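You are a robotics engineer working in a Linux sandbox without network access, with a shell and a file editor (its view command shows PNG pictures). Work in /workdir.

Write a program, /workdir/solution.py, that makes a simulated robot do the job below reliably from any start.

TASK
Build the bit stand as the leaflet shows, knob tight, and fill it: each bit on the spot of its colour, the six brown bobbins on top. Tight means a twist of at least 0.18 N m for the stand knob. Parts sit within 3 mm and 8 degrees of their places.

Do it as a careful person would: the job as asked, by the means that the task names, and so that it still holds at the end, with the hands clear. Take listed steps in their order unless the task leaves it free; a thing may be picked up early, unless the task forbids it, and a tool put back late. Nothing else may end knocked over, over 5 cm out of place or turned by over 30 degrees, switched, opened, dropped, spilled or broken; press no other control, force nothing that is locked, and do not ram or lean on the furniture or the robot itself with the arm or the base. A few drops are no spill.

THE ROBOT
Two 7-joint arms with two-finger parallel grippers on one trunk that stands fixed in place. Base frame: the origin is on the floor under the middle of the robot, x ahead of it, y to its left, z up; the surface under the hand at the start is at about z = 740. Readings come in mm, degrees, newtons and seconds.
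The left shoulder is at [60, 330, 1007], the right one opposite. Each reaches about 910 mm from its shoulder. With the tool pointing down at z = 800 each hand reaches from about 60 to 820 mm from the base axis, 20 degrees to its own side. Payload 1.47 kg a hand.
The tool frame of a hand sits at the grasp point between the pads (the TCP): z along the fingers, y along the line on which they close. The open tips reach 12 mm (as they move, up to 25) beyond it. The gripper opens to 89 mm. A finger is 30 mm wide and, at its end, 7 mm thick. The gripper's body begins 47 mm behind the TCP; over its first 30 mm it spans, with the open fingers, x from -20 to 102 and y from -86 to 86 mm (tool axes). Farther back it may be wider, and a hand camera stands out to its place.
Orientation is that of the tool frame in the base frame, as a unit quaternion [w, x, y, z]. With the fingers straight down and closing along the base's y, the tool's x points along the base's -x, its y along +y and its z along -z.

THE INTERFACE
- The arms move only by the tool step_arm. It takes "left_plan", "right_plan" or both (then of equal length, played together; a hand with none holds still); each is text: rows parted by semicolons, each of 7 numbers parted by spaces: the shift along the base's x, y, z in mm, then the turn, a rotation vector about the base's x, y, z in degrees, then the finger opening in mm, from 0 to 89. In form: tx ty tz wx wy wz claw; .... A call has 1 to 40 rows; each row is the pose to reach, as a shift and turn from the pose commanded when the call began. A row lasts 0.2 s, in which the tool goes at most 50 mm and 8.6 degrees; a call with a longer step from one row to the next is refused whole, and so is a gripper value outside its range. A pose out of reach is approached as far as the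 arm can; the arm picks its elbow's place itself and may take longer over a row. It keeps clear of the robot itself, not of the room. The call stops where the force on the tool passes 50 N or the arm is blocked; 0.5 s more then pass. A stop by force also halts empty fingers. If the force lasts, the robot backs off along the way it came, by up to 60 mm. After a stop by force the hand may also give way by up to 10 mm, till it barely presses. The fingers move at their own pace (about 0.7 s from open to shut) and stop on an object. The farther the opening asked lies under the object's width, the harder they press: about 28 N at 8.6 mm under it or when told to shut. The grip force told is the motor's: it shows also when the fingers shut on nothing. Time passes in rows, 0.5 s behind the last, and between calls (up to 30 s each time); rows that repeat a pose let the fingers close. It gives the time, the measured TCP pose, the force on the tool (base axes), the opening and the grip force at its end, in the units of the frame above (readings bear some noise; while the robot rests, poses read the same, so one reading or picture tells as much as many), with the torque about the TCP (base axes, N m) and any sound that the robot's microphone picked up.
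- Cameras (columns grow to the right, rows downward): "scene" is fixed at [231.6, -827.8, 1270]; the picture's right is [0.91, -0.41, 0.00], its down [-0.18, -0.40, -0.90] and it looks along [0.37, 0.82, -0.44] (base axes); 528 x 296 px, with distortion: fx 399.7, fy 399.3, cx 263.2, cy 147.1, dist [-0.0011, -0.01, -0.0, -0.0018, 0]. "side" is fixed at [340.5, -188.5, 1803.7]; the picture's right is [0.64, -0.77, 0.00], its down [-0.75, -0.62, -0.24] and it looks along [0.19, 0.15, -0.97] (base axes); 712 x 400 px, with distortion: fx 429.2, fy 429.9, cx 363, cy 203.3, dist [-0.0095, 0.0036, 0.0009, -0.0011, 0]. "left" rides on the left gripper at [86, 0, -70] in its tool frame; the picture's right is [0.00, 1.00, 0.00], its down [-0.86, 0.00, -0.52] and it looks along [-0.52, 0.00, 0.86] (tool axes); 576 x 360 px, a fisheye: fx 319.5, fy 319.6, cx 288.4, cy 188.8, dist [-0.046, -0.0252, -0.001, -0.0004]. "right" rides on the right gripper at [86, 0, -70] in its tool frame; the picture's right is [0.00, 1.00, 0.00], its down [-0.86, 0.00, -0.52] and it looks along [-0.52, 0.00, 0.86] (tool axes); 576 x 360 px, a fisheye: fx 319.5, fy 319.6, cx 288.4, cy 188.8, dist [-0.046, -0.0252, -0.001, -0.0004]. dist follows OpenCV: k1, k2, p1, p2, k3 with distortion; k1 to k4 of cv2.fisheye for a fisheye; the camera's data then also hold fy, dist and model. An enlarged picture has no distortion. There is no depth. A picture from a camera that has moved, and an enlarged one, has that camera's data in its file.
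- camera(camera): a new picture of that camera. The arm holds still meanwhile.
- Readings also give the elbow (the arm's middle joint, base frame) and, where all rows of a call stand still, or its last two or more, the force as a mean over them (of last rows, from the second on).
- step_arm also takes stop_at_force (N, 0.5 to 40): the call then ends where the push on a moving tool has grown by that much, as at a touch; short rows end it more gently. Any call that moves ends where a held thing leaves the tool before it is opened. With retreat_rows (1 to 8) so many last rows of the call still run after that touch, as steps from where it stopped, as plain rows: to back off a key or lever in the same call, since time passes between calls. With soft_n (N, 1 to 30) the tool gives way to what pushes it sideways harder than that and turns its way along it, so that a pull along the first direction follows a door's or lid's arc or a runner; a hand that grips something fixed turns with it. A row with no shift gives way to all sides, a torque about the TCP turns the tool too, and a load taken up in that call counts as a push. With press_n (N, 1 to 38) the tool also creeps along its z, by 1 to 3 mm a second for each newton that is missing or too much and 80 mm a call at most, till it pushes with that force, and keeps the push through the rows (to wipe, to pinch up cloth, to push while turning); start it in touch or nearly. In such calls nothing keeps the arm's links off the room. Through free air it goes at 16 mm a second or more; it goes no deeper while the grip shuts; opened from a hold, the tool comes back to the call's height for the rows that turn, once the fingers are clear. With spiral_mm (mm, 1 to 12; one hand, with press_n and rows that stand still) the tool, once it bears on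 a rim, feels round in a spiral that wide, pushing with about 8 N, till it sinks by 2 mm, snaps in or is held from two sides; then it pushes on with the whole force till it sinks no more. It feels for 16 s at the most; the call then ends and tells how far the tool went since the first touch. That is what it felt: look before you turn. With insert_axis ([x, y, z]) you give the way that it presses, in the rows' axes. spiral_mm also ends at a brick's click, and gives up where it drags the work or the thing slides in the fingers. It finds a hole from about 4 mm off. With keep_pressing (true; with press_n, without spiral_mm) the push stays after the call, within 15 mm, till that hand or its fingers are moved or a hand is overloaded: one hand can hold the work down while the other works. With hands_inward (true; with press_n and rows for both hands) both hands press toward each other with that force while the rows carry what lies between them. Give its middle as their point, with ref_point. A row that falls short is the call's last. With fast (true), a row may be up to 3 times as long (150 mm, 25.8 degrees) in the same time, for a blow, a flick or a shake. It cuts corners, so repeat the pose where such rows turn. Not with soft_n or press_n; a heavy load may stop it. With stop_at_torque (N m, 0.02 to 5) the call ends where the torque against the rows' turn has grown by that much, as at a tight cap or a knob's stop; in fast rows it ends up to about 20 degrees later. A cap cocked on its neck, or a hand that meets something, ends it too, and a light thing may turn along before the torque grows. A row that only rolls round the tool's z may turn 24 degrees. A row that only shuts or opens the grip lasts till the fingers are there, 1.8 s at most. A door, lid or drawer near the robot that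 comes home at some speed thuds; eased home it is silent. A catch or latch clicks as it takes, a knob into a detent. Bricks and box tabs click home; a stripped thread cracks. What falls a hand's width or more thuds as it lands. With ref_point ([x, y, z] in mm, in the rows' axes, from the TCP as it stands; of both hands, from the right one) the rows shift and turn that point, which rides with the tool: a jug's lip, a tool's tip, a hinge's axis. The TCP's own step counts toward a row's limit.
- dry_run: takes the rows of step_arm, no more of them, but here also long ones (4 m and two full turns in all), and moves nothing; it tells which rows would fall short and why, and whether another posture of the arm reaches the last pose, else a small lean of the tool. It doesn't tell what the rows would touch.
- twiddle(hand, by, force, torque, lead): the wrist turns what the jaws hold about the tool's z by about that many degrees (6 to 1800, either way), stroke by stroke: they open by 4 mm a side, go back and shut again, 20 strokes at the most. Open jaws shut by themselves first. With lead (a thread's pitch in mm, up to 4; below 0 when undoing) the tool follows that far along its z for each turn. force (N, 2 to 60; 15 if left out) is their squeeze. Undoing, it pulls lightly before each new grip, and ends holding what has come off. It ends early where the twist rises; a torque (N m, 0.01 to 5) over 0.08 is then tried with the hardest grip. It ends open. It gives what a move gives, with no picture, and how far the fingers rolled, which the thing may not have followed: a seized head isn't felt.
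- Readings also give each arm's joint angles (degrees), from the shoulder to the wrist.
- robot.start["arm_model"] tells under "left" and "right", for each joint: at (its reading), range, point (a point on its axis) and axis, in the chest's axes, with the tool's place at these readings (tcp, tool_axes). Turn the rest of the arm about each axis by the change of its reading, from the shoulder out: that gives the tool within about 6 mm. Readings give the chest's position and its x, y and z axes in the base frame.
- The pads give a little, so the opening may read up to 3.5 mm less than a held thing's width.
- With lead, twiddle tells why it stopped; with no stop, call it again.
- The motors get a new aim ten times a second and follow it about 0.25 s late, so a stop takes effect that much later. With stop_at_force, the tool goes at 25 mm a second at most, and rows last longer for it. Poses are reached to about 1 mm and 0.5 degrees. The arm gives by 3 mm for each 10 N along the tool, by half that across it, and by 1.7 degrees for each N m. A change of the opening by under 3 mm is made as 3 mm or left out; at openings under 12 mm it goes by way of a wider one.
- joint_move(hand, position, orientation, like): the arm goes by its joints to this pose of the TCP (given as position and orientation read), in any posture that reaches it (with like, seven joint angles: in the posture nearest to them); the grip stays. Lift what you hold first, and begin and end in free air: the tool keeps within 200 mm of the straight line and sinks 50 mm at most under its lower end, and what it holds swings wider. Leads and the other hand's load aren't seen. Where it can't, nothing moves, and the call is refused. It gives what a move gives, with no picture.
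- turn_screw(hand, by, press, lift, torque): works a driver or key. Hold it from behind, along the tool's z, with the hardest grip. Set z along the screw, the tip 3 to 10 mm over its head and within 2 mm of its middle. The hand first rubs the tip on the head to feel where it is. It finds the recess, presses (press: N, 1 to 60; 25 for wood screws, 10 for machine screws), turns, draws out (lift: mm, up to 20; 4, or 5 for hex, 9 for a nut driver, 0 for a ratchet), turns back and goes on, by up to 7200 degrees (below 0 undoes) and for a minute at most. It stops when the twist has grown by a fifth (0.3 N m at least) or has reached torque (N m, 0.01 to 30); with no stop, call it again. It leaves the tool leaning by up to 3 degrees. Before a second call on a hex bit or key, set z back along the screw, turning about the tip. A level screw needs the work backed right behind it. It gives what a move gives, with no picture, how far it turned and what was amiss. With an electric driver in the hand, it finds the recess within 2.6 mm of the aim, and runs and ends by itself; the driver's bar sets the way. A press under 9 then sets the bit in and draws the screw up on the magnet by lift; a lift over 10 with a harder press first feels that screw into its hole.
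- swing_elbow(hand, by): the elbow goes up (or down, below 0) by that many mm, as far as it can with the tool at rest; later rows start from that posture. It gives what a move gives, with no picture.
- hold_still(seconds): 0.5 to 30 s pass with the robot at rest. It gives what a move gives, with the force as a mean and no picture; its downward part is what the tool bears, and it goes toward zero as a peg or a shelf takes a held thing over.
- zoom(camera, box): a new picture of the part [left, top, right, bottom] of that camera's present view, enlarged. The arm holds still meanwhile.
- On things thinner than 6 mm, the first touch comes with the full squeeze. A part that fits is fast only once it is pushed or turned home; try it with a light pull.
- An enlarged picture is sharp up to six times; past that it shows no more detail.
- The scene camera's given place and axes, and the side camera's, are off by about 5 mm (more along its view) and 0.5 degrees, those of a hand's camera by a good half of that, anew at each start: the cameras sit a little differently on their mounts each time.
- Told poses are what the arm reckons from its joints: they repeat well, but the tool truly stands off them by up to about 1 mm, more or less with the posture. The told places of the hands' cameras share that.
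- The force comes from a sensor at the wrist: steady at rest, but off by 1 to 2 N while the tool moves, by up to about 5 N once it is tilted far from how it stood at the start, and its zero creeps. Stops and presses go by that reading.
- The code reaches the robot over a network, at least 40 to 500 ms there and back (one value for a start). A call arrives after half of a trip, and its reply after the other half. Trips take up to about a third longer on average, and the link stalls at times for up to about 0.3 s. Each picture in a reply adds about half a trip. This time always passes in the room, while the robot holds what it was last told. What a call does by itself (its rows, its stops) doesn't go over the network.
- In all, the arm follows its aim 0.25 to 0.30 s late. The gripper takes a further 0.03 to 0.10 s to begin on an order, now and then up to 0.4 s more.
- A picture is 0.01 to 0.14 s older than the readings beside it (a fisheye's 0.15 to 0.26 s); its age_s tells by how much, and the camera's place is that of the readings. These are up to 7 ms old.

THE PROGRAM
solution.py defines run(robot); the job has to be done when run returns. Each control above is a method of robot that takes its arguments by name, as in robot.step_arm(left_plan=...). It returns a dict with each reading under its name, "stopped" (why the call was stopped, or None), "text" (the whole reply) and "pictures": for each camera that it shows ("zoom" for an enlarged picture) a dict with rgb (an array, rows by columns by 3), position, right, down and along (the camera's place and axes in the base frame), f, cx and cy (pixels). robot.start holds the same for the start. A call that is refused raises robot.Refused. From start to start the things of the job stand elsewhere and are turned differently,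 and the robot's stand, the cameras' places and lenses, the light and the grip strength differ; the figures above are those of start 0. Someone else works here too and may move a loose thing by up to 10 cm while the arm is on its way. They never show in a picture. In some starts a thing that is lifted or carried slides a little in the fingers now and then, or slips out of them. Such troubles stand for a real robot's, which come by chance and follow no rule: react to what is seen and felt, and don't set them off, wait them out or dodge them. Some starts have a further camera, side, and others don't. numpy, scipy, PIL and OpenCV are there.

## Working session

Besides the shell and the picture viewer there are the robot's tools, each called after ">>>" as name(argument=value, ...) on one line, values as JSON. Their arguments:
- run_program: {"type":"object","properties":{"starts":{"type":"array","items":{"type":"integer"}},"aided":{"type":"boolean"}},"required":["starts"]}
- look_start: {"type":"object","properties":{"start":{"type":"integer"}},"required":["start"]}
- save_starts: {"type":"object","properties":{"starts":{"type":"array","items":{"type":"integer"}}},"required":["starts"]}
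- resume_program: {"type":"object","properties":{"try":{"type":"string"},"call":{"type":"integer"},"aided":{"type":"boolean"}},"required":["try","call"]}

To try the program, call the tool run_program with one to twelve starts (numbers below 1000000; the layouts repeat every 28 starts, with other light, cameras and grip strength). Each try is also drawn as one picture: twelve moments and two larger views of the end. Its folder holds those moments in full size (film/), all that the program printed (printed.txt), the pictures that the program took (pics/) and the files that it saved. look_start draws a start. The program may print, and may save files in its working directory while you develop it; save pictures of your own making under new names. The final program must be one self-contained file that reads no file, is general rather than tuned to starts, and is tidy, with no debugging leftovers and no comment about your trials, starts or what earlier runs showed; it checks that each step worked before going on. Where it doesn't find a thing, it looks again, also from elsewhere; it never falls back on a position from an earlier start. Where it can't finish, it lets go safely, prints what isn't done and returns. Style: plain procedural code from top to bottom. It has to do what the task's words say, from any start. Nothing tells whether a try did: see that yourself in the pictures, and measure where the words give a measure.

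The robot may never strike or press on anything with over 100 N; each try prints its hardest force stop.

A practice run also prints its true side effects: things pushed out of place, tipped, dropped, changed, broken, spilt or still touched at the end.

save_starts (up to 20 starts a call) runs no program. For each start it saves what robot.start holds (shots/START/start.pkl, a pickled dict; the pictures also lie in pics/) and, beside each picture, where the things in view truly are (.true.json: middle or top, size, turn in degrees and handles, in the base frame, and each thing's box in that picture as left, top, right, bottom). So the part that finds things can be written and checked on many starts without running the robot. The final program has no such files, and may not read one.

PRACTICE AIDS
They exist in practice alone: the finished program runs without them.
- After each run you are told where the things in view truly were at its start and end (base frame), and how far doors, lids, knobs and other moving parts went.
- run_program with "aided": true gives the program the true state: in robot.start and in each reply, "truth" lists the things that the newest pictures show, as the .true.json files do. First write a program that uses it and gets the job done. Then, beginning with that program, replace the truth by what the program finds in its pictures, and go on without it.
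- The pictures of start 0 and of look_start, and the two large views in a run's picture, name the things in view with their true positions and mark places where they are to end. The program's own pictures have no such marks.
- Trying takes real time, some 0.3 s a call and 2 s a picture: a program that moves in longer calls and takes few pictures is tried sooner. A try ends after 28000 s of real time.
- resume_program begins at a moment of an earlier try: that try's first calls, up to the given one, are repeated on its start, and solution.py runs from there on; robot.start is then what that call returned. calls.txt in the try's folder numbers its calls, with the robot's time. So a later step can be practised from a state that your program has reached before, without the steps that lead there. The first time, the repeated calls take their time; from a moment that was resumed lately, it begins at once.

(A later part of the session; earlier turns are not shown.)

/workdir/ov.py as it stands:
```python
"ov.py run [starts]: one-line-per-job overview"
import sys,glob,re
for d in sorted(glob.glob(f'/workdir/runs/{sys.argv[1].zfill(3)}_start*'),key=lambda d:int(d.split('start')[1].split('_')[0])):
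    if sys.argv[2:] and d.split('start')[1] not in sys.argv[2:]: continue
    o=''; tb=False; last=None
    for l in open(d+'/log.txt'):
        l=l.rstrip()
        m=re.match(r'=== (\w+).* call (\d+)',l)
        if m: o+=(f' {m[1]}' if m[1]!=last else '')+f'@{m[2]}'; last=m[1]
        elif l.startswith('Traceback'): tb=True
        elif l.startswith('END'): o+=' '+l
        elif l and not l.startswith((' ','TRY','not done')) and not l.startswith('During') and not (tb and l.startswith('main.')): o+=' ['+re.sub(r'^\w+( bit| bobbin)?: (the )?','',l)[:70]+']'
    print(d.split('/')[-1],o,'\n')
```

>>> run_program(starts=[14,15,16,17,18,19,20,21,22,23,24,25])

```text
start 14: the program ran to its end; ended at 1183 s after 576 calls; force stops 0; side effects: none; picture: runs/024_start14/film.png
truly, at the start (base frame, mm): bit stand base middle [620.0, -40.0, 809.0], turned -90.0 degrees; barrel stone middle [745.0, 143.0, 757.0], turned -108.0 degrees; bullet stone middle [783.0, 108.0, 746.0], turned -164.0 degrees; ball stone middle [635.0, 334.0, 753.0], turned 45.0 degrees; cup stone middle [763.0, -19.0, 754.0], turned -151.0 degrees; saucer stone middle [756.0, 41.0, 760.0], turned -130.0 degrees; felt cone middle [702.0, 332.0, 756.0], turned -57.0 degrees; rubber point middle [662.0, 119.0, 759.0], turned -91.0 degrees; bristle wheel middle [691.0, 268.0, 759.0], turned -166.0 degrees; flap wheel middle [683.0, 224.0, 758.0], turned 76.0 degrees; buffing wheel middle [620.0, 80.0, 764.0], turned -120.0 degrees; turned spacer middle [491.0, -304.0, 764.0], turned -49.0 degrees; upper tier middle [555.0, -210.0, 778.0], turned -90.0 degrees; sanding bobbin middle [685.0, -251.0, 759.0], turned -92.0 degrees; sanding bobbin middle [759.0, -88.0,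 755.0], turned -180.0 degrees; sanding bobbin middle [738.0, -324.0, 755.0], turned 22.0 degrees
truly, at the end (base frame, mm): bit stand base middle [620.0, -40.0, 809.0], turned -90.0 degrees; barrel stone middle [554.0, -40.0, 791.0], turned 69.0 degrees; bullet stone middle [793.0, 141.0, 746.0], turned 168.0 degrees; ball stone middle [600.0, -102.0, 792.0], turned 52.0 degrees; cup stone middle [640.0, -102.0, 791.0], turned 116.0 degrees; saucer stone middle [673.0, -78.0, 791.0], turned 122.0 degrees; felt cone middle [702.0, 332.0, 756.0], turned -57.0 degrees; rubber point middle [662.0, 119.0, 759.0], turned -91.0 degrees; bristle wheel middle [691.0, 268.0, 759.0], turned -166.0 degrees; flap wheel middle [683.0, 224.0, 758.0], turned 76.0 degrees; buffing wheel middle [620.0, 80.0, 764.0], turned -120.0 degrees; turned spacer middle [491.0, -304.0, 764.0], turned -49.0 degrees; upper tier middle [555.0, -210.0, 778.0], turned -90.0 degrees; sanding bobbin middle [685.0, -251.0, 759.0], turned -92.0 degrees; sanding bobbin middle [759.0, -88.0, 755.0], turned -180.0 degrees; sanding bobbin middle [738.0, -324.0, 755.0], turned 22.0 degrees

start 15: the program ran to its end; ended at 3453 s after 1695 calls; force stops 0; side effects: none; picture: runs/024_start15/film.png
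truly, at the start (base frame, mm): bit stand base middle [599.0, -41.0, 809.0], turned -163.0 degrees; barrel stone middle [537.0, 175.0, 757.0], turned -6.0 degrees; bullet stone middle [748.0, -3.0, 755.0], turned -50.0 degrees; ball stone middle [685.0, 302.0, 754.0], turned 122.0 degrees; cup stone middle [731.0, 97.0, 754.0], turned -54.0 degrees; saucer stone middle [676.0, 159.0, 760.0], turned 165.0 degrees; felt cone middle [601.0, 298.0, 756.0], turned 60.0 degrees; rubber point middle [557.0, 109.0, 755.0], turned 153.0 degrees; bristle wheel middle [565.0, 261.0, 759.0], turned -125.0 degrees; flap wheel middle [709.0, 259.0, 758.0], turned 130.0 degrees; buffing wheel middle [734.0, 141.0, 760.0], turned -19.0 degrees; turned spacer middle [470.0, -314.0, 764.0], turned -90.0 degrees; upper tier middle [555.0, -210.0, 778.0], turned -90.0 degrees; sanding bobbin middle [756.0, -200.0, 755.0], turned -2.0 degrees; sanding bobbin middle [654.0, -207.0, 759.0], turned 157.0 degrees; sanding bobbin middle [607.0, -278.0, 755.0], turned -4.0 degrees
truly, at the end (base frame, mm): bit stand base middle [589.0, -32.0, 809.0], turned -154.0 degrees; barrel stone middle [560.0, 26.0, 792.0], turned 63.0 degrees; bullet stone middle [531.0, -1.0, 794.0], turned -29.0 degrees; ball stone middle [523.0, -40.0, 792.0], turned 110.0 degrees; cup stone middle [541.0, -78.0, 791.0], turned 78.0 degrees; saucer stone middle [576.0, -97.0, 790.0], turned 78.0 degrees; felt cone middle [617.0, -91.0, 794.0], turned -124.0 degrees; rubber point middle [647.0, -63.0, 793.0], turned -23.0 degrees; bristle wheel middle [653.0, -24.0, 791.0], turned 0.0 degrees; flap wheel middle [636.0, 13.0, 791.0], turned -36.0 degrees; buffing wheel middle [600.0, 32.0, 791.0], turned 64.0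 degrees; turned spacer middle [589.0, -32.0, 785.0], turned 23.0 degrees; upper tier middle [589.0, -32.0, 829.0], turned -150.0 degrees; sanding bobbin middle [622.0, -33.0, 833.0], turned -123.0 degrees; sanding bobbin middle [572.0, -62.0, 833.0], turned 92.0 degrees; sanding bobbin middle [554.0, -32.0, 833.0], turned 176.0 degrees

start 16: the program ran to its end; ended at 2959 s after 1761 calls; force stops 0; side effects: none; picture: runs/024_start16/film.png
truly, at the start (base frame, mm): bit stand base middle [620.0, -40.0, 809.0], turned -90.0 degrees; barrel stone middle [735.0, 116.0, 757.0], turned 140.0 degrees; bullet stone middle [730.0, 35.0, 755.0], turned 39.0 degrees; ball stone middle [679.0, 218.0, 754.0], turned 139.0 degrees; cup stone middle [569.0, -168.0, 754.0], turned 91.0 degrees; saucer stone middle [666.0, 163.0, 760.0], turned 136.0 degrees; felt cone middle [734.0, 297.0, 756.0], turned 166.0 degrees; rubber point middle [685.0, 86.0, 755.0], turned -52.0 degrees; bristle wheel middle [636.0, 347.0, 761.0], turned -86.0 degrees; flap wheel middle [754.0, 207.0, 758.0], turned 133.0 degrees; buffing wheel middle [733.0, 160.0, 760.0], turned 95.0 degrees; turned spacer middle [548.0, -269.0, 764.0], turned 28.0 degrees; upper tier middle [454.0, -70.0, 776.0], turned -72.0 degrees; sanding bobbin middle [743.0, -144.0, 755.0], turned -44.0 degrees; sanding bobbin middle [592.0, -217.0, 755.0], turned -115.0 degrees; sanding bobbin middle [601.0, -270.0, 755.0], turned 41.0 degrees
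truly, at the end (base frame, mm): bit stand base middle [618.0, -38.0, 809.0], turned -88.0 degrees; barrel stone middle [551.0, -40.0, 792.0], turned 32.0 degrees; bullet stone middle [566.0, -77.0, 794.0], turned 64.0 degrees; ball stone middle [600.0, -101.0, 792.0], turned 64.0 degrees; cup stone middle [641.0, -99.0, 791.0], turned 147.0 degrees; saucer stone middle [673.0, -74.0, 791.0], turned 118.0 degrees; felt cone middle [683.0, -36.0, 794.0], turned 175.0 degrees; rubber point middle [671.0, 3.0, 794.0], turned -5.0 degrees; bristle wheel middle [637.0, 26.0, 791.0], turned 20.0 degrees; flap wheel middle [595.0, 25.0, 791.0], turned -62.0 degrees; buffing wheel middle [563.0, -1.0, 790.0], turned 41.0 degrees; turned spacer middle [618.0, -38.0, 785.0], turned 50.0 degrees; upper tier middle [577.0, 101.0, 778.0], turned 140.0 degrees; sanding bobbin middle [743.0, -144.0, 755.0], turned -44.0 degrees; sanding bobbin middle [593.0, -217.0, 755.0], turned -115.0 degrees; sanding bobbin middle [601.0, -270.0, 755.0], turned 41.0 degrees

start 17: the program ran to its end; ended at 2508 s after 1259 calls; force stops 0; side effects: none; picture: runs/024_start17/film.png
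truly, at the start (base frame, mm): bit stand base middle [620.0, -40.0, 809.0], turned -90.0 degrees; barrel stone middle [747.0, -14.0, 757.0], turned 29.0 degrees; bullet stone middle [556.0, 105.0, 755.0], turned -58.0 degrees; ball stone middle [579.0, 230.0, 757.0], turned 155.0 degrees; cup stone middle [638.0, 142.0, 758.0], turned -162.0 degrees; saucer stone middle [756.0, 160.0, 760.0], turned -162.0 degrees; felt cone middle [683.0, 186.0, 756.0], turned 60.0 degrees; rubber point middle [747.0, 73.0, 755.0], turned -33.0 degrees; bristle wheel middle [662.0, 296.0, 763.0], turned -15.0 degrees; flap wheel middle [746.0, 248.0, 758.0], turned -40.0 degrees; buffing wheel middle [689.0, 82.0, 760.0], turned 110.0 degrees; turned spacer middle [478.0, -232.0, 764.0], turned 40.0 degrees; upper tier middle [451.0, -59.0, 776.0], turned 21.0 degrees; sanding bobbin middle [730.0, 107.0, 755.0], turned 168.0 degrees; sanding bobbin middle [635.0, -151.0, 755.0], turned -39.0 degrees; sanding bobbin middle [683.0, -445.0, 746.0], turned -89.0 degrees
truly, at the end (base frame, mm): bit stand base middle [621.0, -42.0, 809.0], turned -90.0 degrees; barrel stone middle [556.0, -41.0, 791.0], turned 105.0 degrees; bullet stone middle [567.0, -80.0, 794.0], turned 113.0 degrees; ball stone middle [601.0, -106.0, 792.0], turned 64.0 degrees; cup stone middle [641.0, -105.0, 791.0], turned 107.0 degrees; saucer stone middle [674.0, -81.0, 790.0], turned 112.0 degrees; felt cone middle [687.0, -42.0, 794.0], turned -4.0 degrees; rubber point middle [675.0, -4.0, 793.0], turned -9.0 degrees; bristle wheel middle [642.0, 20.0, 791.0], turned -15.0 degrees; flap wheel middle [601.0, 21.0, 791.0], turned -29.0 degrees; buffing wheel middle [568.0, -3.0, 790.0], turned 37.0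 degrees; turned spacer middle [621.0, -42.0, 785.0], turned -51.0 degrees; upper tier middle [622.0, -42.0, 829.0], turned -149.0 degrees; sanding bobbin middle [588.0, -42.0, 833.0], turned 79.0 degrees; sanding bobbin middle [604.0, -71.0, 833.0], turned 156.0 degrees; sanding bobbin middle [639.0, -71.0, 833.0], turned 93.0 degrees

start 18: the program ran to its end; ended at 2190 s after 1121 calls; force stops 0; side effects: none; picture: runs/024_start18/film.png
truly, at the start (base frame, mm): bit stand base middle [620.0, -40.0, 809.0], turned -90.0 degrees; barrel stone middle [758.0, 105.0, 757.0], turned 87.0 degrees; bullet stone middle [720.0, 122.0, 755.0], turned -35.0 degrees; ball stone middle [661.0, 231.0, 756.0], turned 89.0 degrees; cup stone middle [696.0, 184.0, 754.0], turned -169.0 degrees; saucer stone middle [736.0, 180.0, 760.0], turned -131.0 degrees; felt cone middle [657.0, 328.0, 756.0], turned 146.0 degrees; rubber point middle [592.0, 138.0, 776.0], turned -90.0 degrees; bristle wheel middle [566.0, 317.0, 759.0], turned -58.0 degrees; flap wheel middle [720.0, 334.0, 758.0], turned 106.0 degrees; buffing wheel middle [659.0, 140.0, 764.0], turned -26.0 degrees; turned spacer middle [560.0, -310.0, 764.0], turned -90.0 degrees; upper tier middle [499.0, -211.0, 778.0], turned -104.0 degrees; sanding bobbin middle [743.0, -261.0, 755.0], turned -40.0 degrees; sanding bobbin middle [756.0, -46.0, 755.0], turned 144.0 degrees; sanding bobbin middle [691.0, -330.0, 755.0], turned -17.0 degrees
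truly, at the end (base frame, mm): bit stand base middle [621.0, -41.0, 809.0], turned -90.0 degrees; barrel stone middle [556.0, -41.0, 791.0], turned 106.0 degrees; bullet stone middle [568.0, -79.0, 794.0], turned 98.0 degrees; ball stone middle [602.0, -103.0, 792.0], turned 63.0 degrees; cup stone middle [642.0, -104.0, 791.0], turned -124.0 degrees; saucer stone middle [675.0, -79.0, 790.0], turned 104.0 degrees; felt cone middle [687.0, -41.0, 794.0], turned -33.0 degrees; rubber point middle [675.0, -2.0, 793.0], turned -154.0 degrees; bristle wheel middle [642.0, 23.0, 791.0], turned 65.0 degrees; flap wheel middle [601.0, 23.0, 791.0], turned -64.0 degrees; buffing wheel middle [568.0, -2.0, 790.0], turned -36.0 degrees; turned spacer middle [621.0, -41.0, 785.0], turned 37.0 degrees; upper tier middle [621.0, -40.0, 829.0], turned -150.0 degrees; sanding bobbin middle [604.0, -70.0, 833.0], turned 152.0 degrees; sanding bobbin middle [655.0, -40.0, 833.0], turned -155.0 degrees; sanding bobbin middle [587.0, -41.0, 833.0], turned 89.0 degrees

start 19: the program ran to its end; ended at 2515 s after 1297 calls; force stops 0; side effects: none; picture: runs/024_start19/film.png
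truly, at the start (base frame, mm): bit stand base middle [620.0, 60.0, 809.0], turned -90.0 degrees; barrel stone middle [689.0, 276.0, 757.0], turned -55.0 degrees; bullet stone middle [617.0, 275.0, 759.0], turned 51.0 degrees; ball stone middle [740.0, 343.0, 754.0], turned 48.0 degrees; cup stone middle [763.0, 45.0, 754.0], turned -130.0 degrees; saucer stone middle [729.0, 226.0, 760.0], turned -92.0 degrees; felt cone middle [703.0, 412.0, 756.0], turned -106.0 degrees; rubber point middle [730.0, 266.0, 755.0], turned -38.0 degrees; bristle wheel middle [567.0, 378.0, 759.0], turned 173.0 degrees; flap wheel middle [650.0, 432.0, 758.0], turned -59.0 degrees; buffing wheel middle [752.0, -13.0, 760.0], turned 129.0 degrees; turned spacer middle [449.0, -136.0, 759.0], turned -143.0 degrees; upper tier middle [555.0, -110.0, 778.0], turned -90.0 degrees; sanding bobbin middle [759.0, -122.0, 755.0], turned 86.0 degrees; sanding bobbin middle [746.0, 168.0, 755.0], turned 130.0 degrees; sanding bobbin middle [656.0, -295.0, 755.0], turned -95.0 degrees
truly, at the end (base frame, mm): bit stand base middle [621.0, 58.0, 809.0], turned -91.0 degrees; barrel stone middle [554.0, 59.0, 792.0], turned 169.0 degrees; bullet stone middle [567.0, 20.0, 794.0], turned 107.0 degrees; ball stone middle [600.0, -4.0, 792.0], turned 92.0 degrees; cup stone middle [641.0, -5.0, 791.0], turned 77.0 degrees; saucer stone middle [674.0, 19.0, 790.0], turned 138.0 degrees; felt cone middle [687.0, 59.0, 794.0], turned -17.0 degrees; rubber point middle [675.0, 96.0, 793.0], turned -24.0 degrees; bristle wheel middle [643.0, 121.0, 791.0], turned -174.0 degrees; flap wheel middle [601.0, 121.0, 791.0], turned -28.0 degrees; buffing wheel middle [568.0, 98.0, 790.0], turned 36.0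 degrees; turned spacer middle [621.0, 59.0, 785.0], turned 40.0 degrees; upper tier middle [621.0, 58.0, 829.0], turned -90.0 degrees; sanding bobbin middle [604.0, 29.0, 833.0], turned 153.0 degrees; sanding bobbin middle [639.0, 87.0, 833.0], turned -61.0 degrees; sanding bobbin middle [656.0, 59.0, 833.0], turned -64.0 degrees

start 20: the program ran to its end; ended at 2264 s after 1169 calls; force stops 0; side effects: none; picture: runs/024_start20/film.png
truly, at the start (base frame, mm): bit stand base middle [620.0, -40.0, 809.0], turned -90.0 degrees; barrel stone middle [718.0, 87.0, 757.0], turned 35.0 degrees; bullet stone middle [726.0, 169.0, 755.0], turned -123.0 degrees; ball stone middle [687.0, 297.0, 754.0], turned 148.0 degrees; cup stone middle [740.0, -134.0, 754.0], turned -88.0 degrees; saucer stone middle [586.0, 107.0, 764.0], turned 89.0 degrees; felt cone middle [697.0, 340.0, 756.0], turned 50.0 degrees; rubber point middle [741.0, 9.0, 755.0], turned -47.0 degrees; bristle wheel middle [625.0, 328.0, 759.0], turned -30.0 degrees; flap wheel middle [728.0, 266.0, 758.0], turned -97.0 degrees; buffing wheel middle [702.0, 134.0, 760.0], turned -159.0 degrees; turned spacer middle [545.0, -297.0, 764.0], turned -138.0 degrees; upper tier middle [458.0, -116.0, 777.0], turned 0.0 degrees; sanding bobbin middle [623.0, -155.0, 755.0], turned 167.0 degrees; sanding bobbin middle [760.0, -181.0, 755.0], turned 120.0 degrees; sanding bobbin middle [738.0, -286.0, 755.0], turned -103.0 degrees
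truly, at the end (base frame, mm): bit stand base middle [621.0, -41.0, 809.0], turned -90.0 degrees; barrel stone middle [556.0, -41.0, 792.0], turned 103.0 degrees; bullet stone middle [568.0, -80.0, 794.0], turned 68.0 degrees; ball stone middle [601.0, -104.0, 792.0], turned 76.0 degrees; cup stone middle [642.0, -104.0, 791.0], turned 138.0 degrees; saucer stone middle [674.0, -81.0, 790.0], turned 143.0 degrees; felt cone middle [688.0, -41.0, 794.0], turned 32.0 degrees; rubber point middle [675.0, -2.0, 793.0], turned -137.0 degrees; bristle wheel middle [643.0, 22.0, 791.0], turned 120.0 degrees; flap wheel middle [601.0, 22.0, 791.0], turned -59.0 degrees; buffing wheel middle [568.0, -2.0, 790.0], turned -61.0 degrees; turned spacer middle [622.0, -41.0, 785.0], turned -147.0 degrees; upper tier middle [622.0, -41.0, 829.0], turned -150.0 degrees; sanding bobbin middle [588.0, -41.0, 833.0], turned 45.0 degrees; sanding bobbin middle [657.0, -41.0, 833.0], turned -159.0 degrees; sanding bobbin middle [639.0, -12.0, 833.0], turned 175.0 degrees

start 21: the program ran to its end; ended at 2517 s after 1267 calls; force stops 0; side effects: none; picture: runs/024_start21/film.png
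truly, at the start (base frame, mm): bit stand base middle [670.0, -40.0, 809.0], turned -90.0 degrees; barrel stone middle [794.0, 126.0, 757.0], turned -30.0 degrees; bullet stone middle [609.0, 155.0, 755.0], turned -126.0 degrees; ball stone middle [650.0, 280.0, 756.0], turned 178.0 degrees; cup stone middle [680.0, 154.0, 758.0], turned -112.0 degrees; saucer stone middle [747.0, 152.0, 760.0], turned -123.0 degrees; felt cone middle [736.0, 379.0, 747.0], turned -46.0 degrees; rubber point middle [694.0, 87.0, 759.0], turned 62.0 degrees; bristle wheel middle [640.0, 242.0, 763.0], turned 123.0 degrees; flap wheel middle [744.0, 269.0, 758.0], turned 164.0 degrees; buffing wheel middle [807.0, -60.0, 760.0], turned -70.0 degrees; turned spacer middle [586.0, -319.0, 764.0], turned -10.0 degrees; upper tier middle [605.0, -210.0, 778.0], turned -90.0 degrees; sanding bobbin middle [726.0, -240.0, 759.0], turned 16.0 degrees; sanding bobbin middle [814.0, -228.0, 755.0], turned 132.0 degrees; sanding bobbin middle [778.0, -298.0, 755.0], turned -60.0 degrees
truly, at the end (base frame, mm): bit stand base middle [672.0, -41.0, 809.0], turned -90.0 degrees; barrel stone middle [605.0, -41.0, 792.0], turned 63.0 degrees; bullet stone middle [619.0, -79.0, 794.0], turned 76.0 degrees; ball stone middle [651.0, -104.0, 792.0], turned 45.0 degrees; cup stone middle [692.0, -103.0, 791.0], turned 107.0 degrees; saucer stone middle [725.0, -79.0, 790.0], turned 120.0 degrees; felt cone middle [738.0, -41.0, 794.0], turned -30.0 degrees; rubber point middle [725.0, -2.0, 793.0], turned -23.0 degrees; bristle wheel middle [692.0, 21.0, 791.0], turned -34.0 degrees; flap wheel middle [651.0, 23.0, 791.0], turned -50.0 degrees; buffing wheel middle [619.0, -2.0, 790.0], turned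 64.0 degrees; turned spacer middle [672.0, -41.0, 785.0], turned 10.0 degrees; upper tier middle [672.0, -41.0, 829.0], turned -92.0 degrees; sanding bobbin middle [638.0, -39.0, 833.0], turned 98.0 degrees; sanding bobbin middle [688.0, -71.0, 833.0], turned -171.0 degrees; sanding bobbin middle [706.0, -42.0, 833.0], turned -147.0 degrees

start 22: the program ran to its end; ended at 2306 s after 1176 calls; force stops 0; side effects: none; picture: runs/024_start22/film.png
truly, at the start (base frame, mm): bit stand base middle [620.0, -40.0, 809.0], turned -90.0 degrees; barrel stone middle [615.0, 170.0, 761.0], turned 1.0 degrees; bullet stone middle [646.0, 172.0, 759.0], turned -99.0 degrees; ball stone middle [628.0, 294.0, 756.0], turned -155.0 degrees; cup stone middle [609.0, -232.0, 754.0], turned 16.0 degrees; saucer stone middle [744.0, 138.0, 760.0], turned -70.0 degrees; felt cone middle [693.0, 299.0, 756.0], turned 61.0 degrees; rubber point middle [752.0, -87.0, 755.0], turned 90.0 degrees; bristle wheel middle [722.0, 191.0, 759.0], turned 93.0 degrees; flap wheel middle [711.0, 223.0, 758.0], turned 60.0 degrees; buffing wheel middle [689.0, 105.0, 760.0], turned 160.0 degrees; turned spacer middle [560.0, -310.0, 764.0], turned -90.0 degrees; upper tier middle [472.0, -209.0, 778.0], turned 80.0 degrees; sanding bobbin middle [739.0, -28.0, 755.0], turned -128.0 degrees; sanding bobbin middle [767.0, 25.0, 755.0], turned -96.0 degrees; sanding bobbin middle [678.0, -270.0, 759.0], turned 179.0 degrees
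truly, at the end (base frame, mm): bit stand base middle [616.0, -40.0, 809.0], turned -92.0 degrees; barrel stone middle [550.0, -38.0, 792.0], turned 61.0 degrees; bullet stone middle [560.0, -77.0, 794.0], turned 65.0 degrees; ball stone middle [593.0, -102.0, 792.0], turned 70.0 degrees; cup stone middle [634.0, -104.0, 791.0], turned -92.0 degrees; saucer stone middle [668.0, -81.0, 790.0], turned 150.0 degrees; felt cone middle [683.0, -44.0, 794.0], turned -8.0 degrees; rubber point middle [671.0, -4.0, 793.0], turned -15.0 degrees; bristle wheel middle [639.0, 21.0, 790.0], turned -58.0 degrees; flap wheel middle [598.0, 23.0, 791.0], turned -30.0 degrees; buffing wheel middle [564.0, 1.0, 791.0], turned -67.0 degrees; turned spacer middle [616.0, -40.0, 785.0], turned -93.0 degrees; upper tier middle [616.0, -40.0, 829.0], turned 88.0 degrees; sanding bobbin middle [598.0, -69.0, 833.0], turned 97.0 degrees; sanding bobbin middle [632.0, -70.0, 833.0], turned 118.0 degrees; sanding bobbin middle [635.0, -11.0, 833.0], turned -59.0 degrees

start 23: the program ran to its end; ended at 3638 s after 1741 calls; force stops 0; side effects: none; picture: runs/024_start23/film.png
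truly, at the start (base frame, mm): bit stand base middle [613.0, 66.0, 809.0], turned -179.0 degrees; barrel stone middle [633.0, 243.0, 761.0], turned 133.0 degrees; bullet stone middle [807.0, 233.0, 755.0], turned -158.0 degrees; ball stone middle [723.0, 398.0, 754.0], turned 123.0 degrees; cup stone middle [696.0, 188.0, 758.0], turned 80.0 degrees; saucer stone middle [800.0, 24.0, 760.0], turned 88.0 degrees; felt cone middle [625.0, 411.0, 756.0], turned -175.0 degrees; rubber point middle [730.0, 228.0, 755.0], turned 94.0 degrees; bristle wheel middle [681.0, 419.0, 759.0], turned 86.0 degrees; flap wheel middle [697.0, 318.0, 774.0], turned 63.0 degrees; buffing wheel middle [795.0, 171.0, 760.0], turned -73.0 degrees; turned spacer middle [610.0, -210.0, 764.0], turned -90.0 degrees; upper tier middle [579.0, -122.0, 778.0], turned 150.0 degrees; sanding bobbin middle [652.0, -65.0, 755.0], turned -1.0 degrees; sanding bobbin middle [805.0, -135.0, 755.0], turned -21.0 degrees; sanding bobbin middle [749.0, -200.0, 755.0], turned 74.0 degrees
truly, at the end (base frame, mm): bit stand base middle [614.0, 66.0, 809.0], turned -179.0 degrees; barrel stone middle [613.0, 132.0, 791.0], turned -56.0 degrees; bullet stone middle [574.0, 118.0, 794.0], turned -56.0 degrees; ball stone middle [551.0, 85.0, 792.0], turned 21.0 degrees; cup stone middle [551.0, 45.0, 791.0], turned 103.0 degrees; saucer stone middle [576.0, 12.0, 790.0], turned 81.0 degrees; felt cone middle [614.0, -1.0, 794.0], turned -150.0 degrees; rubber point middle [654.0, 13.0, 793.0], turned 150.0 degrees; bristle wheel middle [676.0, 46.0, 791.0], turned -55.0 degrees; flap wheel middle [677.0, 88.0, 791.0], turned 121.0 degrees; buffing wheel middle [652.0, 120.0, 790.0], turned -43.0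 degrees; turned spacer middle [614.0, 66.0, 785.0], turned 0.0 degrees; upper tier middle [614.0, 66.0, 829.0], turned 61.0 degrees; sanding bobbin middle [584.0, 83.0, 833.0], turned 34.0 degrees; sanding bobbin middle [613.0, 100.0, 833.0], turned 60.0 degrees; sanding bobbin middle [585.0, 49.0, 833.0], turned 111.0 degrees

start 24: the program ran to its end; ended at 3421 s after 1745 calls; force stops 0; side effects: none; picture: runs/024_start24/film.png
truly, at the start (base frame, mm): bit stand base middle [620.0, -40.0, 809.0], turned -90.0 degrees; barrel stone middle [747.0, 116.0, 757.0], turned 147.0 degrees; bullet stone middle [735.0, -67.0, 755.0], turned 22.0 degrees; ball stone middle [647.0, 307.0, 754.0], turned 70.0 degrees; cup stone middle [654.0, 102.0, 757.0], turned -111.0 degrees; saucer stone middle [739.0, 176.0, 760.0], turned 42.0 degrees; felt cone middle [685.0, 236.0, 756.0], turned -92.0 degrees; rubber point middle [690.0, 165.0, 755.0], turned -173.0 degrees; bristle wheel middle [690.0, 200.0, 759.0], turned -90.0 degrees; flap wheel middle [627.0, 207.0, 762.0], turned 44.0 degrees; buffing wheel middle [563.0, 161.0, 760.0], turned -28.0 degrees; turned spacer middle [451.0, -266.0, 759.0], turned -140.0 degrees; upper tier middle [555.0, -210.0, 778.0], turned -90.0 degrees; sanding bobbin middle [741.0, -188.0, 755.0], turned 140.0 degrees; sanding bobbin middle [753.0, -222.0, 755.0], turned 159.0 degrees; sanding bobbin middle [765.0, -362.0, 755.0], turned -103.0 degrees
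truly, at the end (base frame, mm): bit stand base middle [639.0, -14.0, 809.0], turned -119.0 degrees; barrel stone middle [580.0, 18.0, 792.0], turned -8.0 degrees; bullet stone middle [573.0, -22.0, 794.0], turned 12.0 degrees; ball stone middle [591.0, -59.0, 792.0], turned -47.0 degrees; cup stone middle [625.0, -78.0, 791.0], turned 30.0 degrees; saucer stone middle [667.0, -73.0, 791.0], turned 130.0 degrees; felt cone middle [696.0, -46.0, 794.0], turned 22.0 degrees; rubber point middle [704.0, -6.0, 793.0], turned -66.0 degrees; bristle wheel middle [687.0, 31.0, 790.0], turned -73.0 degrees; flap wheel middle [652.0, 52.0, 791.0], turned -52.0 degrees; buffing wheel middle [611.0, 45.0, 791.0], turned -110.0 degrees; turned spacer middle [639.0, -14.0, 785.0], turned 178.0 degrees; upper tier middle [639.0, -14.0, 829.0], turned -119.0 degrees; sanding bobbin middle [639.0, 20.0, 833.0], turned 37.0 degrees; sanding bobbin middle [669.0, -31.0, 833.0], turned 159.0 degrees; sanding bobbin middle [610.0, -32.0, 833.0], turned 100.0 degrees

start 25: the program ran to its end; ended at 3106 s after 1525 calls; force stops 0; side effects: none; picture: runs/024_start25/film.png
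truly, at the start (base frame, mm): bit stand base middle [604.0, -42.0, 809.0], turned -13.0 degrees; barrel stone middle [728.0, 145.0, 757.0], turned -143.0 degrees; bullet stone middle [760.0, -1.0, 755.0], turned -111.0 degrees; ball stone middle [603.0, 230.0, 758.0], turned 70.0 degrees; cup stone middle [633.0, 163.0, 758.0], turned 37.0 degrees; saucer stone middle [756.0, -105.0, 760.0], turned -17.0 degrees; felt cone middle [717.0, 282.0, 756.0], turned 10.0 degrees; rubber point middle [556.0, 167.0, 755.0], turned 145.0 degrees; bristle wheel middle [663.0, 337.0, 759.0], turned -89.0 degrees; flap wheel middle [567.0, 201.0, 762.0], turned 76.0 degrees; buffing wheel middle [758.0, 90.0, 760.0], turned 2.0 degrees; turned spacer middle [540.0, -307.0, 764.0], turned -149.0 degrees; upper tier middle [555.0, -210.0, 778.0], turned -90.0 degrees; sanding bobbin middle [672.0, -230.0, 759.0], turned 124.0 degrees; sanding bobbin middle [757.0, -184.0, 755.0], turned -141.0 degrees; sanding bobbin middle [637.0, -285.0, 755.0], turned 50.0 degrees
truly, at the end (base frame, mm): bit stand base middle [606.0, -43.0, 809.0], turned -13.0 degrees; barrel stone middle [590.0, -106.0, 792.0], turned 71.0 degrees; bullet stone middle [631.0, -103.0, 794.0], turned -157.0 degrees; ball stone middle [662.0, -76.0, 792.0], turned 147.0 degrees; cup stone middle [671.0, -37.0, 791.0], turned 118.0 degrees; saucer stone middle [655.0, 1.0, 790.0], turned 60.0 degrees; felt cone middle [620.0, 21.0, 794.0], turned -24.0 degrees; rubber point middle [580.0, 18.0, 793.0], turned 171.0 degrees; bristle wheel middle [549.0, -8.0, 791.0], turned -33.0 degrees; flap wheel middle [539.0, -48.0, 791.0], turned 57.0 degrees; buffing wheel middle [556.0, -86.0, 790.0], turned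 47.0 degrees; turned spacer middle [606.0, -43.0, 785.0], turned -31.0 degrees; upper tier middle [606.0, -43.0, 829.0], turned -12.0 degrees; sanding bobbin middle [573.0, -53.0, 833.0], turned 67.0 degrees; sanding bobbin middle [638.0, -33.0, 833.0], turned -54.0 degrees; sanding bobbin middle [580.0, -19.0, 833.0], turned 92.0 degrees
```

```bash
cd /workdir && python ov.py 24 | cut -c1-260; grep -l BUG runs/024_*/log.txt
```

```text
024_start14  grey@67 green@104 blue@145@169 orange@210@259@272@285@298@323@348@361@386@411@430 [orange part is hemmed in]@443 [orange part is hemmed in]@449 [orange part is hemmed in] pink@455 orange@516@529 [orange part is hemmed in]@536 [orange part is hemme

024_start15  grey@67 [grey part is not where it was]@79@103 green@141 blue@179@203 orange@241@267 pink@304 purple@342 red@384@408 yellow@448 [yellow bit does not go into its socket]@567 [yellow bit does not go into its socket]@683 [yellow bit does not go into 

024_start16  grey@67@90 green@130@154 blue@194@218 [blue part has turned in the fingers] orange@277@301 pink@342@366 purple@406@431 red@473@497 yellow@536 black@573@597 white@634 [part slipped out of the fingers]@651@675 [white bit does not go into its socket]

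024_start17  grey@67 green@105 blue@144 [blue part has turned in the fingers] orange@214 pink@253@278@303@328@353@378@403@434 purple@480@504 red@544 yellow@584 black@622@648 white@688@712 spacer@751 [spacer is not right in its place]@808 tier@814 knob@870 brow

024_start18  grey@67 green@105@129 blue@167@191 orange@230@254 pink@292@316 purple@354@379 red@417@441 yellow@477@501 black@540 white@582@606 spacer@645 tier@683 knob@721 brown@785@808@847@877@919@959@999@1041@1065 review@1106 END calls 1114 real 3352 cpu 109 

024_start19  grey@67 green@108 blue@147@171 [part slipped out of the fingers]@191 [part slipped out of the fingers] [the part slipped out of the fingers]@216 orange@270@320 pink@358 [left arm was stopped on its way: stopped (left hand): the held thing l]@379 p

024_start20  grey@67@90 green@131 blue@169@193 orange@235@259 pink@298@322 purple@359 red@396 yellow@435 [left arm was stopped on its way: stopped (left hand): the held thing l]@456 black@506@531 white@572@596 spacer@634 tier@671 knob@712 brown@776@800@841@865

024_start21  grey@67@91 green@132 blue@171@195 orange@234 pink@272@297 purple@338@363 red@403@427 yellow@467@491 black@530@554 white@592 [left hand met something on its way]@614 [left hand met something on its way]@637@662 spacer@704 tier@743 knob@783 brown@84

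024_start22  grey@67 green@107 blue@146@170 orange@210@234 pink@275@299 purple@340 red@379@404 yellow@443@468 black@506@530 white@569@593 spacer@631 tier@669 knob@709 [knob is not right in its place]@773 brown@779@802@844@868@909@933@971@1011@1037@1075 [brown 

024_start23  grey@67@90 green@132 [no loose green part is in sight]@181@230 blue@270@294 orange@334 pink@373@397 purple@438@466 red@502 yellow@540 [yellow part is not where it was]@553 black@613@637 white@674@698 spacer@792 tier@855 knob@893 brown@957@997@1035

024_start24  grey@67@90 [part slipped out of the fingers]@112 green@171 blue@211@235 [part slipped out of the fingers]@256 orange@311@336 pink@377@402 purple@442 red@480@504 yellow@542 black@580 white@617 spacer@656 [left hand met something on its way]@757 [no

024_start25  [the base is not where it was] [the base is not where it was] [the base is not where it was] [the base is not where it was] grey@319 green@357 [no loose green part is in sight]@418 [no loose green part is in sight]@487@556 blue@595@619 orange@658@
```

```bash
cd /workdir && python ov.py 24 | fold -w 250
```

```text
024_start14  grey@67 green@104 blue@145@169 orange@210@259@272@285@298@323@348@361@386@411@430 [orange part is hemmed in]@443 [orange part is hemmed in]@449 [orange part is hemmed in] pink@455 orange@516@529 [orange part is hemmed in]@536 [orange par
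t is hemmed in]@542@554 review@567 END calls 575 real 1328 cpu 143 

024_start15  grey@67 [grey part is not where it was]@79@103 green@141 blue@179@203 orange@241@267 pink@304 purple@342 red@384@408 yellow@448 [yellow bit does not go into its socket]@567 [yellow bit does not go into its socket]@683 [yellow bit does no
t go into its socket] black@811@836 white@876@900 yellow@940 [yellow bit cannot be fitted as it is held]@971 [yellow bit does not go into its socket]@1084 spacer@1169 tier@1212 knob@1251 brown@1315@1354@1378@1417@1457@1481@1533@1548@1573@1614@1638 re
view@1676 END calls 1684 real 5266 cpu 152 

024_start16  grey@67@90 green@130@154 blue@194@218 [blue part has turned in the fingers] orange@277@301 pink@342@366 purple@406@431 red@473@497 yellow@536 black@573@597 white@634 [part slipped out of the fingers]@651@675 [white bit does not go into i
ts socket]@784 [white bit is not right in its place]@873@929 spacer@971 tier@1010 [left arm was stopped on its way: stopped (left hand): the held thing l]@1033 [no loose tier part is in sight]@1097 [no loose tier part is in sight]@1146 [no loose tier
 part is in sight]@1195 [no loose tier part is in sight]@1244 [no loose tier part is in sight]@1293 [no loose tier part is in sight]@1342 [no loose tier part is in sight]@1397 [no loose tier part is in sight]@1446 [no loose tier part is in sight]@150
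1 [no loose tier part is in sight]@1556 [no loose tier part is in sight]@1605 [no loose tier part is in sight]@1660 [no loose tier part is in sight]@1709 [no loose tier part is in sight] [dev.Cut: too many setbacks] END calls 1758 real 3908 cpu 238 

024_start17  grey@67 green@105 blue@144 [blue part has turned in the fingers] orange@214 pink@253@278@303@328@353@378@403@434 purple@480@504 red@544 yellow@584 black@622@648 white@688@712 spacer@751 [spacer is not right in its place]@808 tier@814 kno
b@870 brown@934@973@997@1035@1059@1100@1140@1171@1209 review@1249 END calls 1257 real 3726 cpu 122 

024_start18  grey@67 green@105@129 blue@167@191 orange@230@254 pink@292@316 purple@354@379 red@417@441 yellow@477@501 black@540 white@582@606 spacer@645 tier@683 knob@721 brown@785@808@847@877@919@959@999@1041@1065 review@1106 END calls 1114 real 335
2 cpu 109 

024_start19  grey@67 green@108 blue@147@171 [part slipped out of the fingers]@191 [part slipped out of the fingers] [the part slipped out of the fingers]@216 orange@270@320 pink@358 [left arm was stopped on its way: stopped (left hand): the held thin
g l]@379 purple@456@481 red@521 yellow@562 [left arm was stopped on its way: stopped (left hand): the held thing l]@582 black@635 white@676@700 [left arm was stopped on its way: stopped (left hand): the held thing l]@720@757 spacer@796 tier@838 knob@
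876 brown@940@981@1020@1044@1083@1107@1147@1172@1213@1237 review@1275 END calls 1289 real 3717 cpu 139 

024_start20  grey@67@90 green@131 blue@169@193 orange@235@259 pink@298@322 purple@359 red@396 yellow@435 [left arm was stopped on its way: stopped (left hand): the held thing l]@456 black@506@531 white@572@596 spacer@634 tier@671 knob@712 brown@776@8
00@841@865@917 [part slipped out of the fingers]@937@989@1029@1069 [right arm was stopped on its way: stopped (right hand): the held thing]@1089@1119 review@1159 END calls 1167 real 3452 cpu 117 

024_start21  grey@67@91 green@132 blue@171@195 orange@234 pink@272@297 purple@338@363 red@403@427 yellow@467@491 black@530@554 white@592 [left hand met something on its way]@614 [left hand met something on its way]@637@662 spacer@704 tier@743 knob@78
3 brown@847@887@911 [part slipped out of the fingers]@933@963@1003@1028@1067@1125@1149@1189@1213 review@1253 END calls 1261 real 3781 cpu 125 

024_start22  grey@67 green@107 blue@146@170 orange@210@234 pink@275@299 purple@340 red@379@404 yellow@443@468 black@506@530 white@569@593 spacer@631 tier@669 knob@709 [knob is not right in its place]@773 brown@779@802@844@868@909@933@971@1011@1037@10
75 [brown part is not where it was]@1088@1124 review@1163 END calls 1171 real 3533 cpu 115 

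024_start23  grey@67@90 green@132 [no loose green part is in sight]@181@230 blue@270@294 orange@334 pink@373@397 purple@438@466 red@502 yellow@540 [yellow part is not where it was]@553 black@613@637 white@674@698 spacer@792 tier@855 knob@893 brown@95
7@997@1035@1059@1101@1142@1166@1205 review@1246 green@1307 blue@1378 orange@1422 pink@1466 purple@1516 [purple part is not where it was]@1541 red@1579 yellow@1635 [right hand did not get where it was sent] black@1689 END calls 1734 real 5021 cpu 188 

024_start24  grey@67@90 [part slipped out of the fingers]@112 green@171 blue@211@235 [part slipped out of the fingers]@256 orange@311@336 pink@377@402 purple@442 red@480@504 yellow@542 black@580 white@617 spacer@656 [left hand met something on its wa
y]@757 [no loose spacer part is in sight]@827 [right hand met something on its way]@877 [right hand met something on its way]@947 [right hand met something on its way]@1032 tier@1101 knob@1141 brown@1205@1229@1268 [stand is not where it was] [brown b
obbin cannot be fitted as it is held] [setting it down as it is: the brown part cannot be put down as it is h]@1331@1370@1410@1451@1475@1517 [part slipped out of the fingers]@1541@1587 review@1625 yellow@1640@1698 END calls 1736 real 4832 cpu 188 

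024_start25  [the base is not where it was] [the base is not where it was] [the base is not where it was] [the base is not where it was] grey@319 green@357 [no loose green part is in sight]@418 [no loose green part is in sight]@487@556 blue@595@619 o
range@658@683 pink@721 purple@759 red@798@822 yellow@861 black@901 white@942@966 spacer@1005 tier@1042 knob@1082 brown@1145@1168@1220@1244@1284@1308@1347@1384@1410@1450@1474 review@1514 END calls 1522 real 4420 cpu 153 
```

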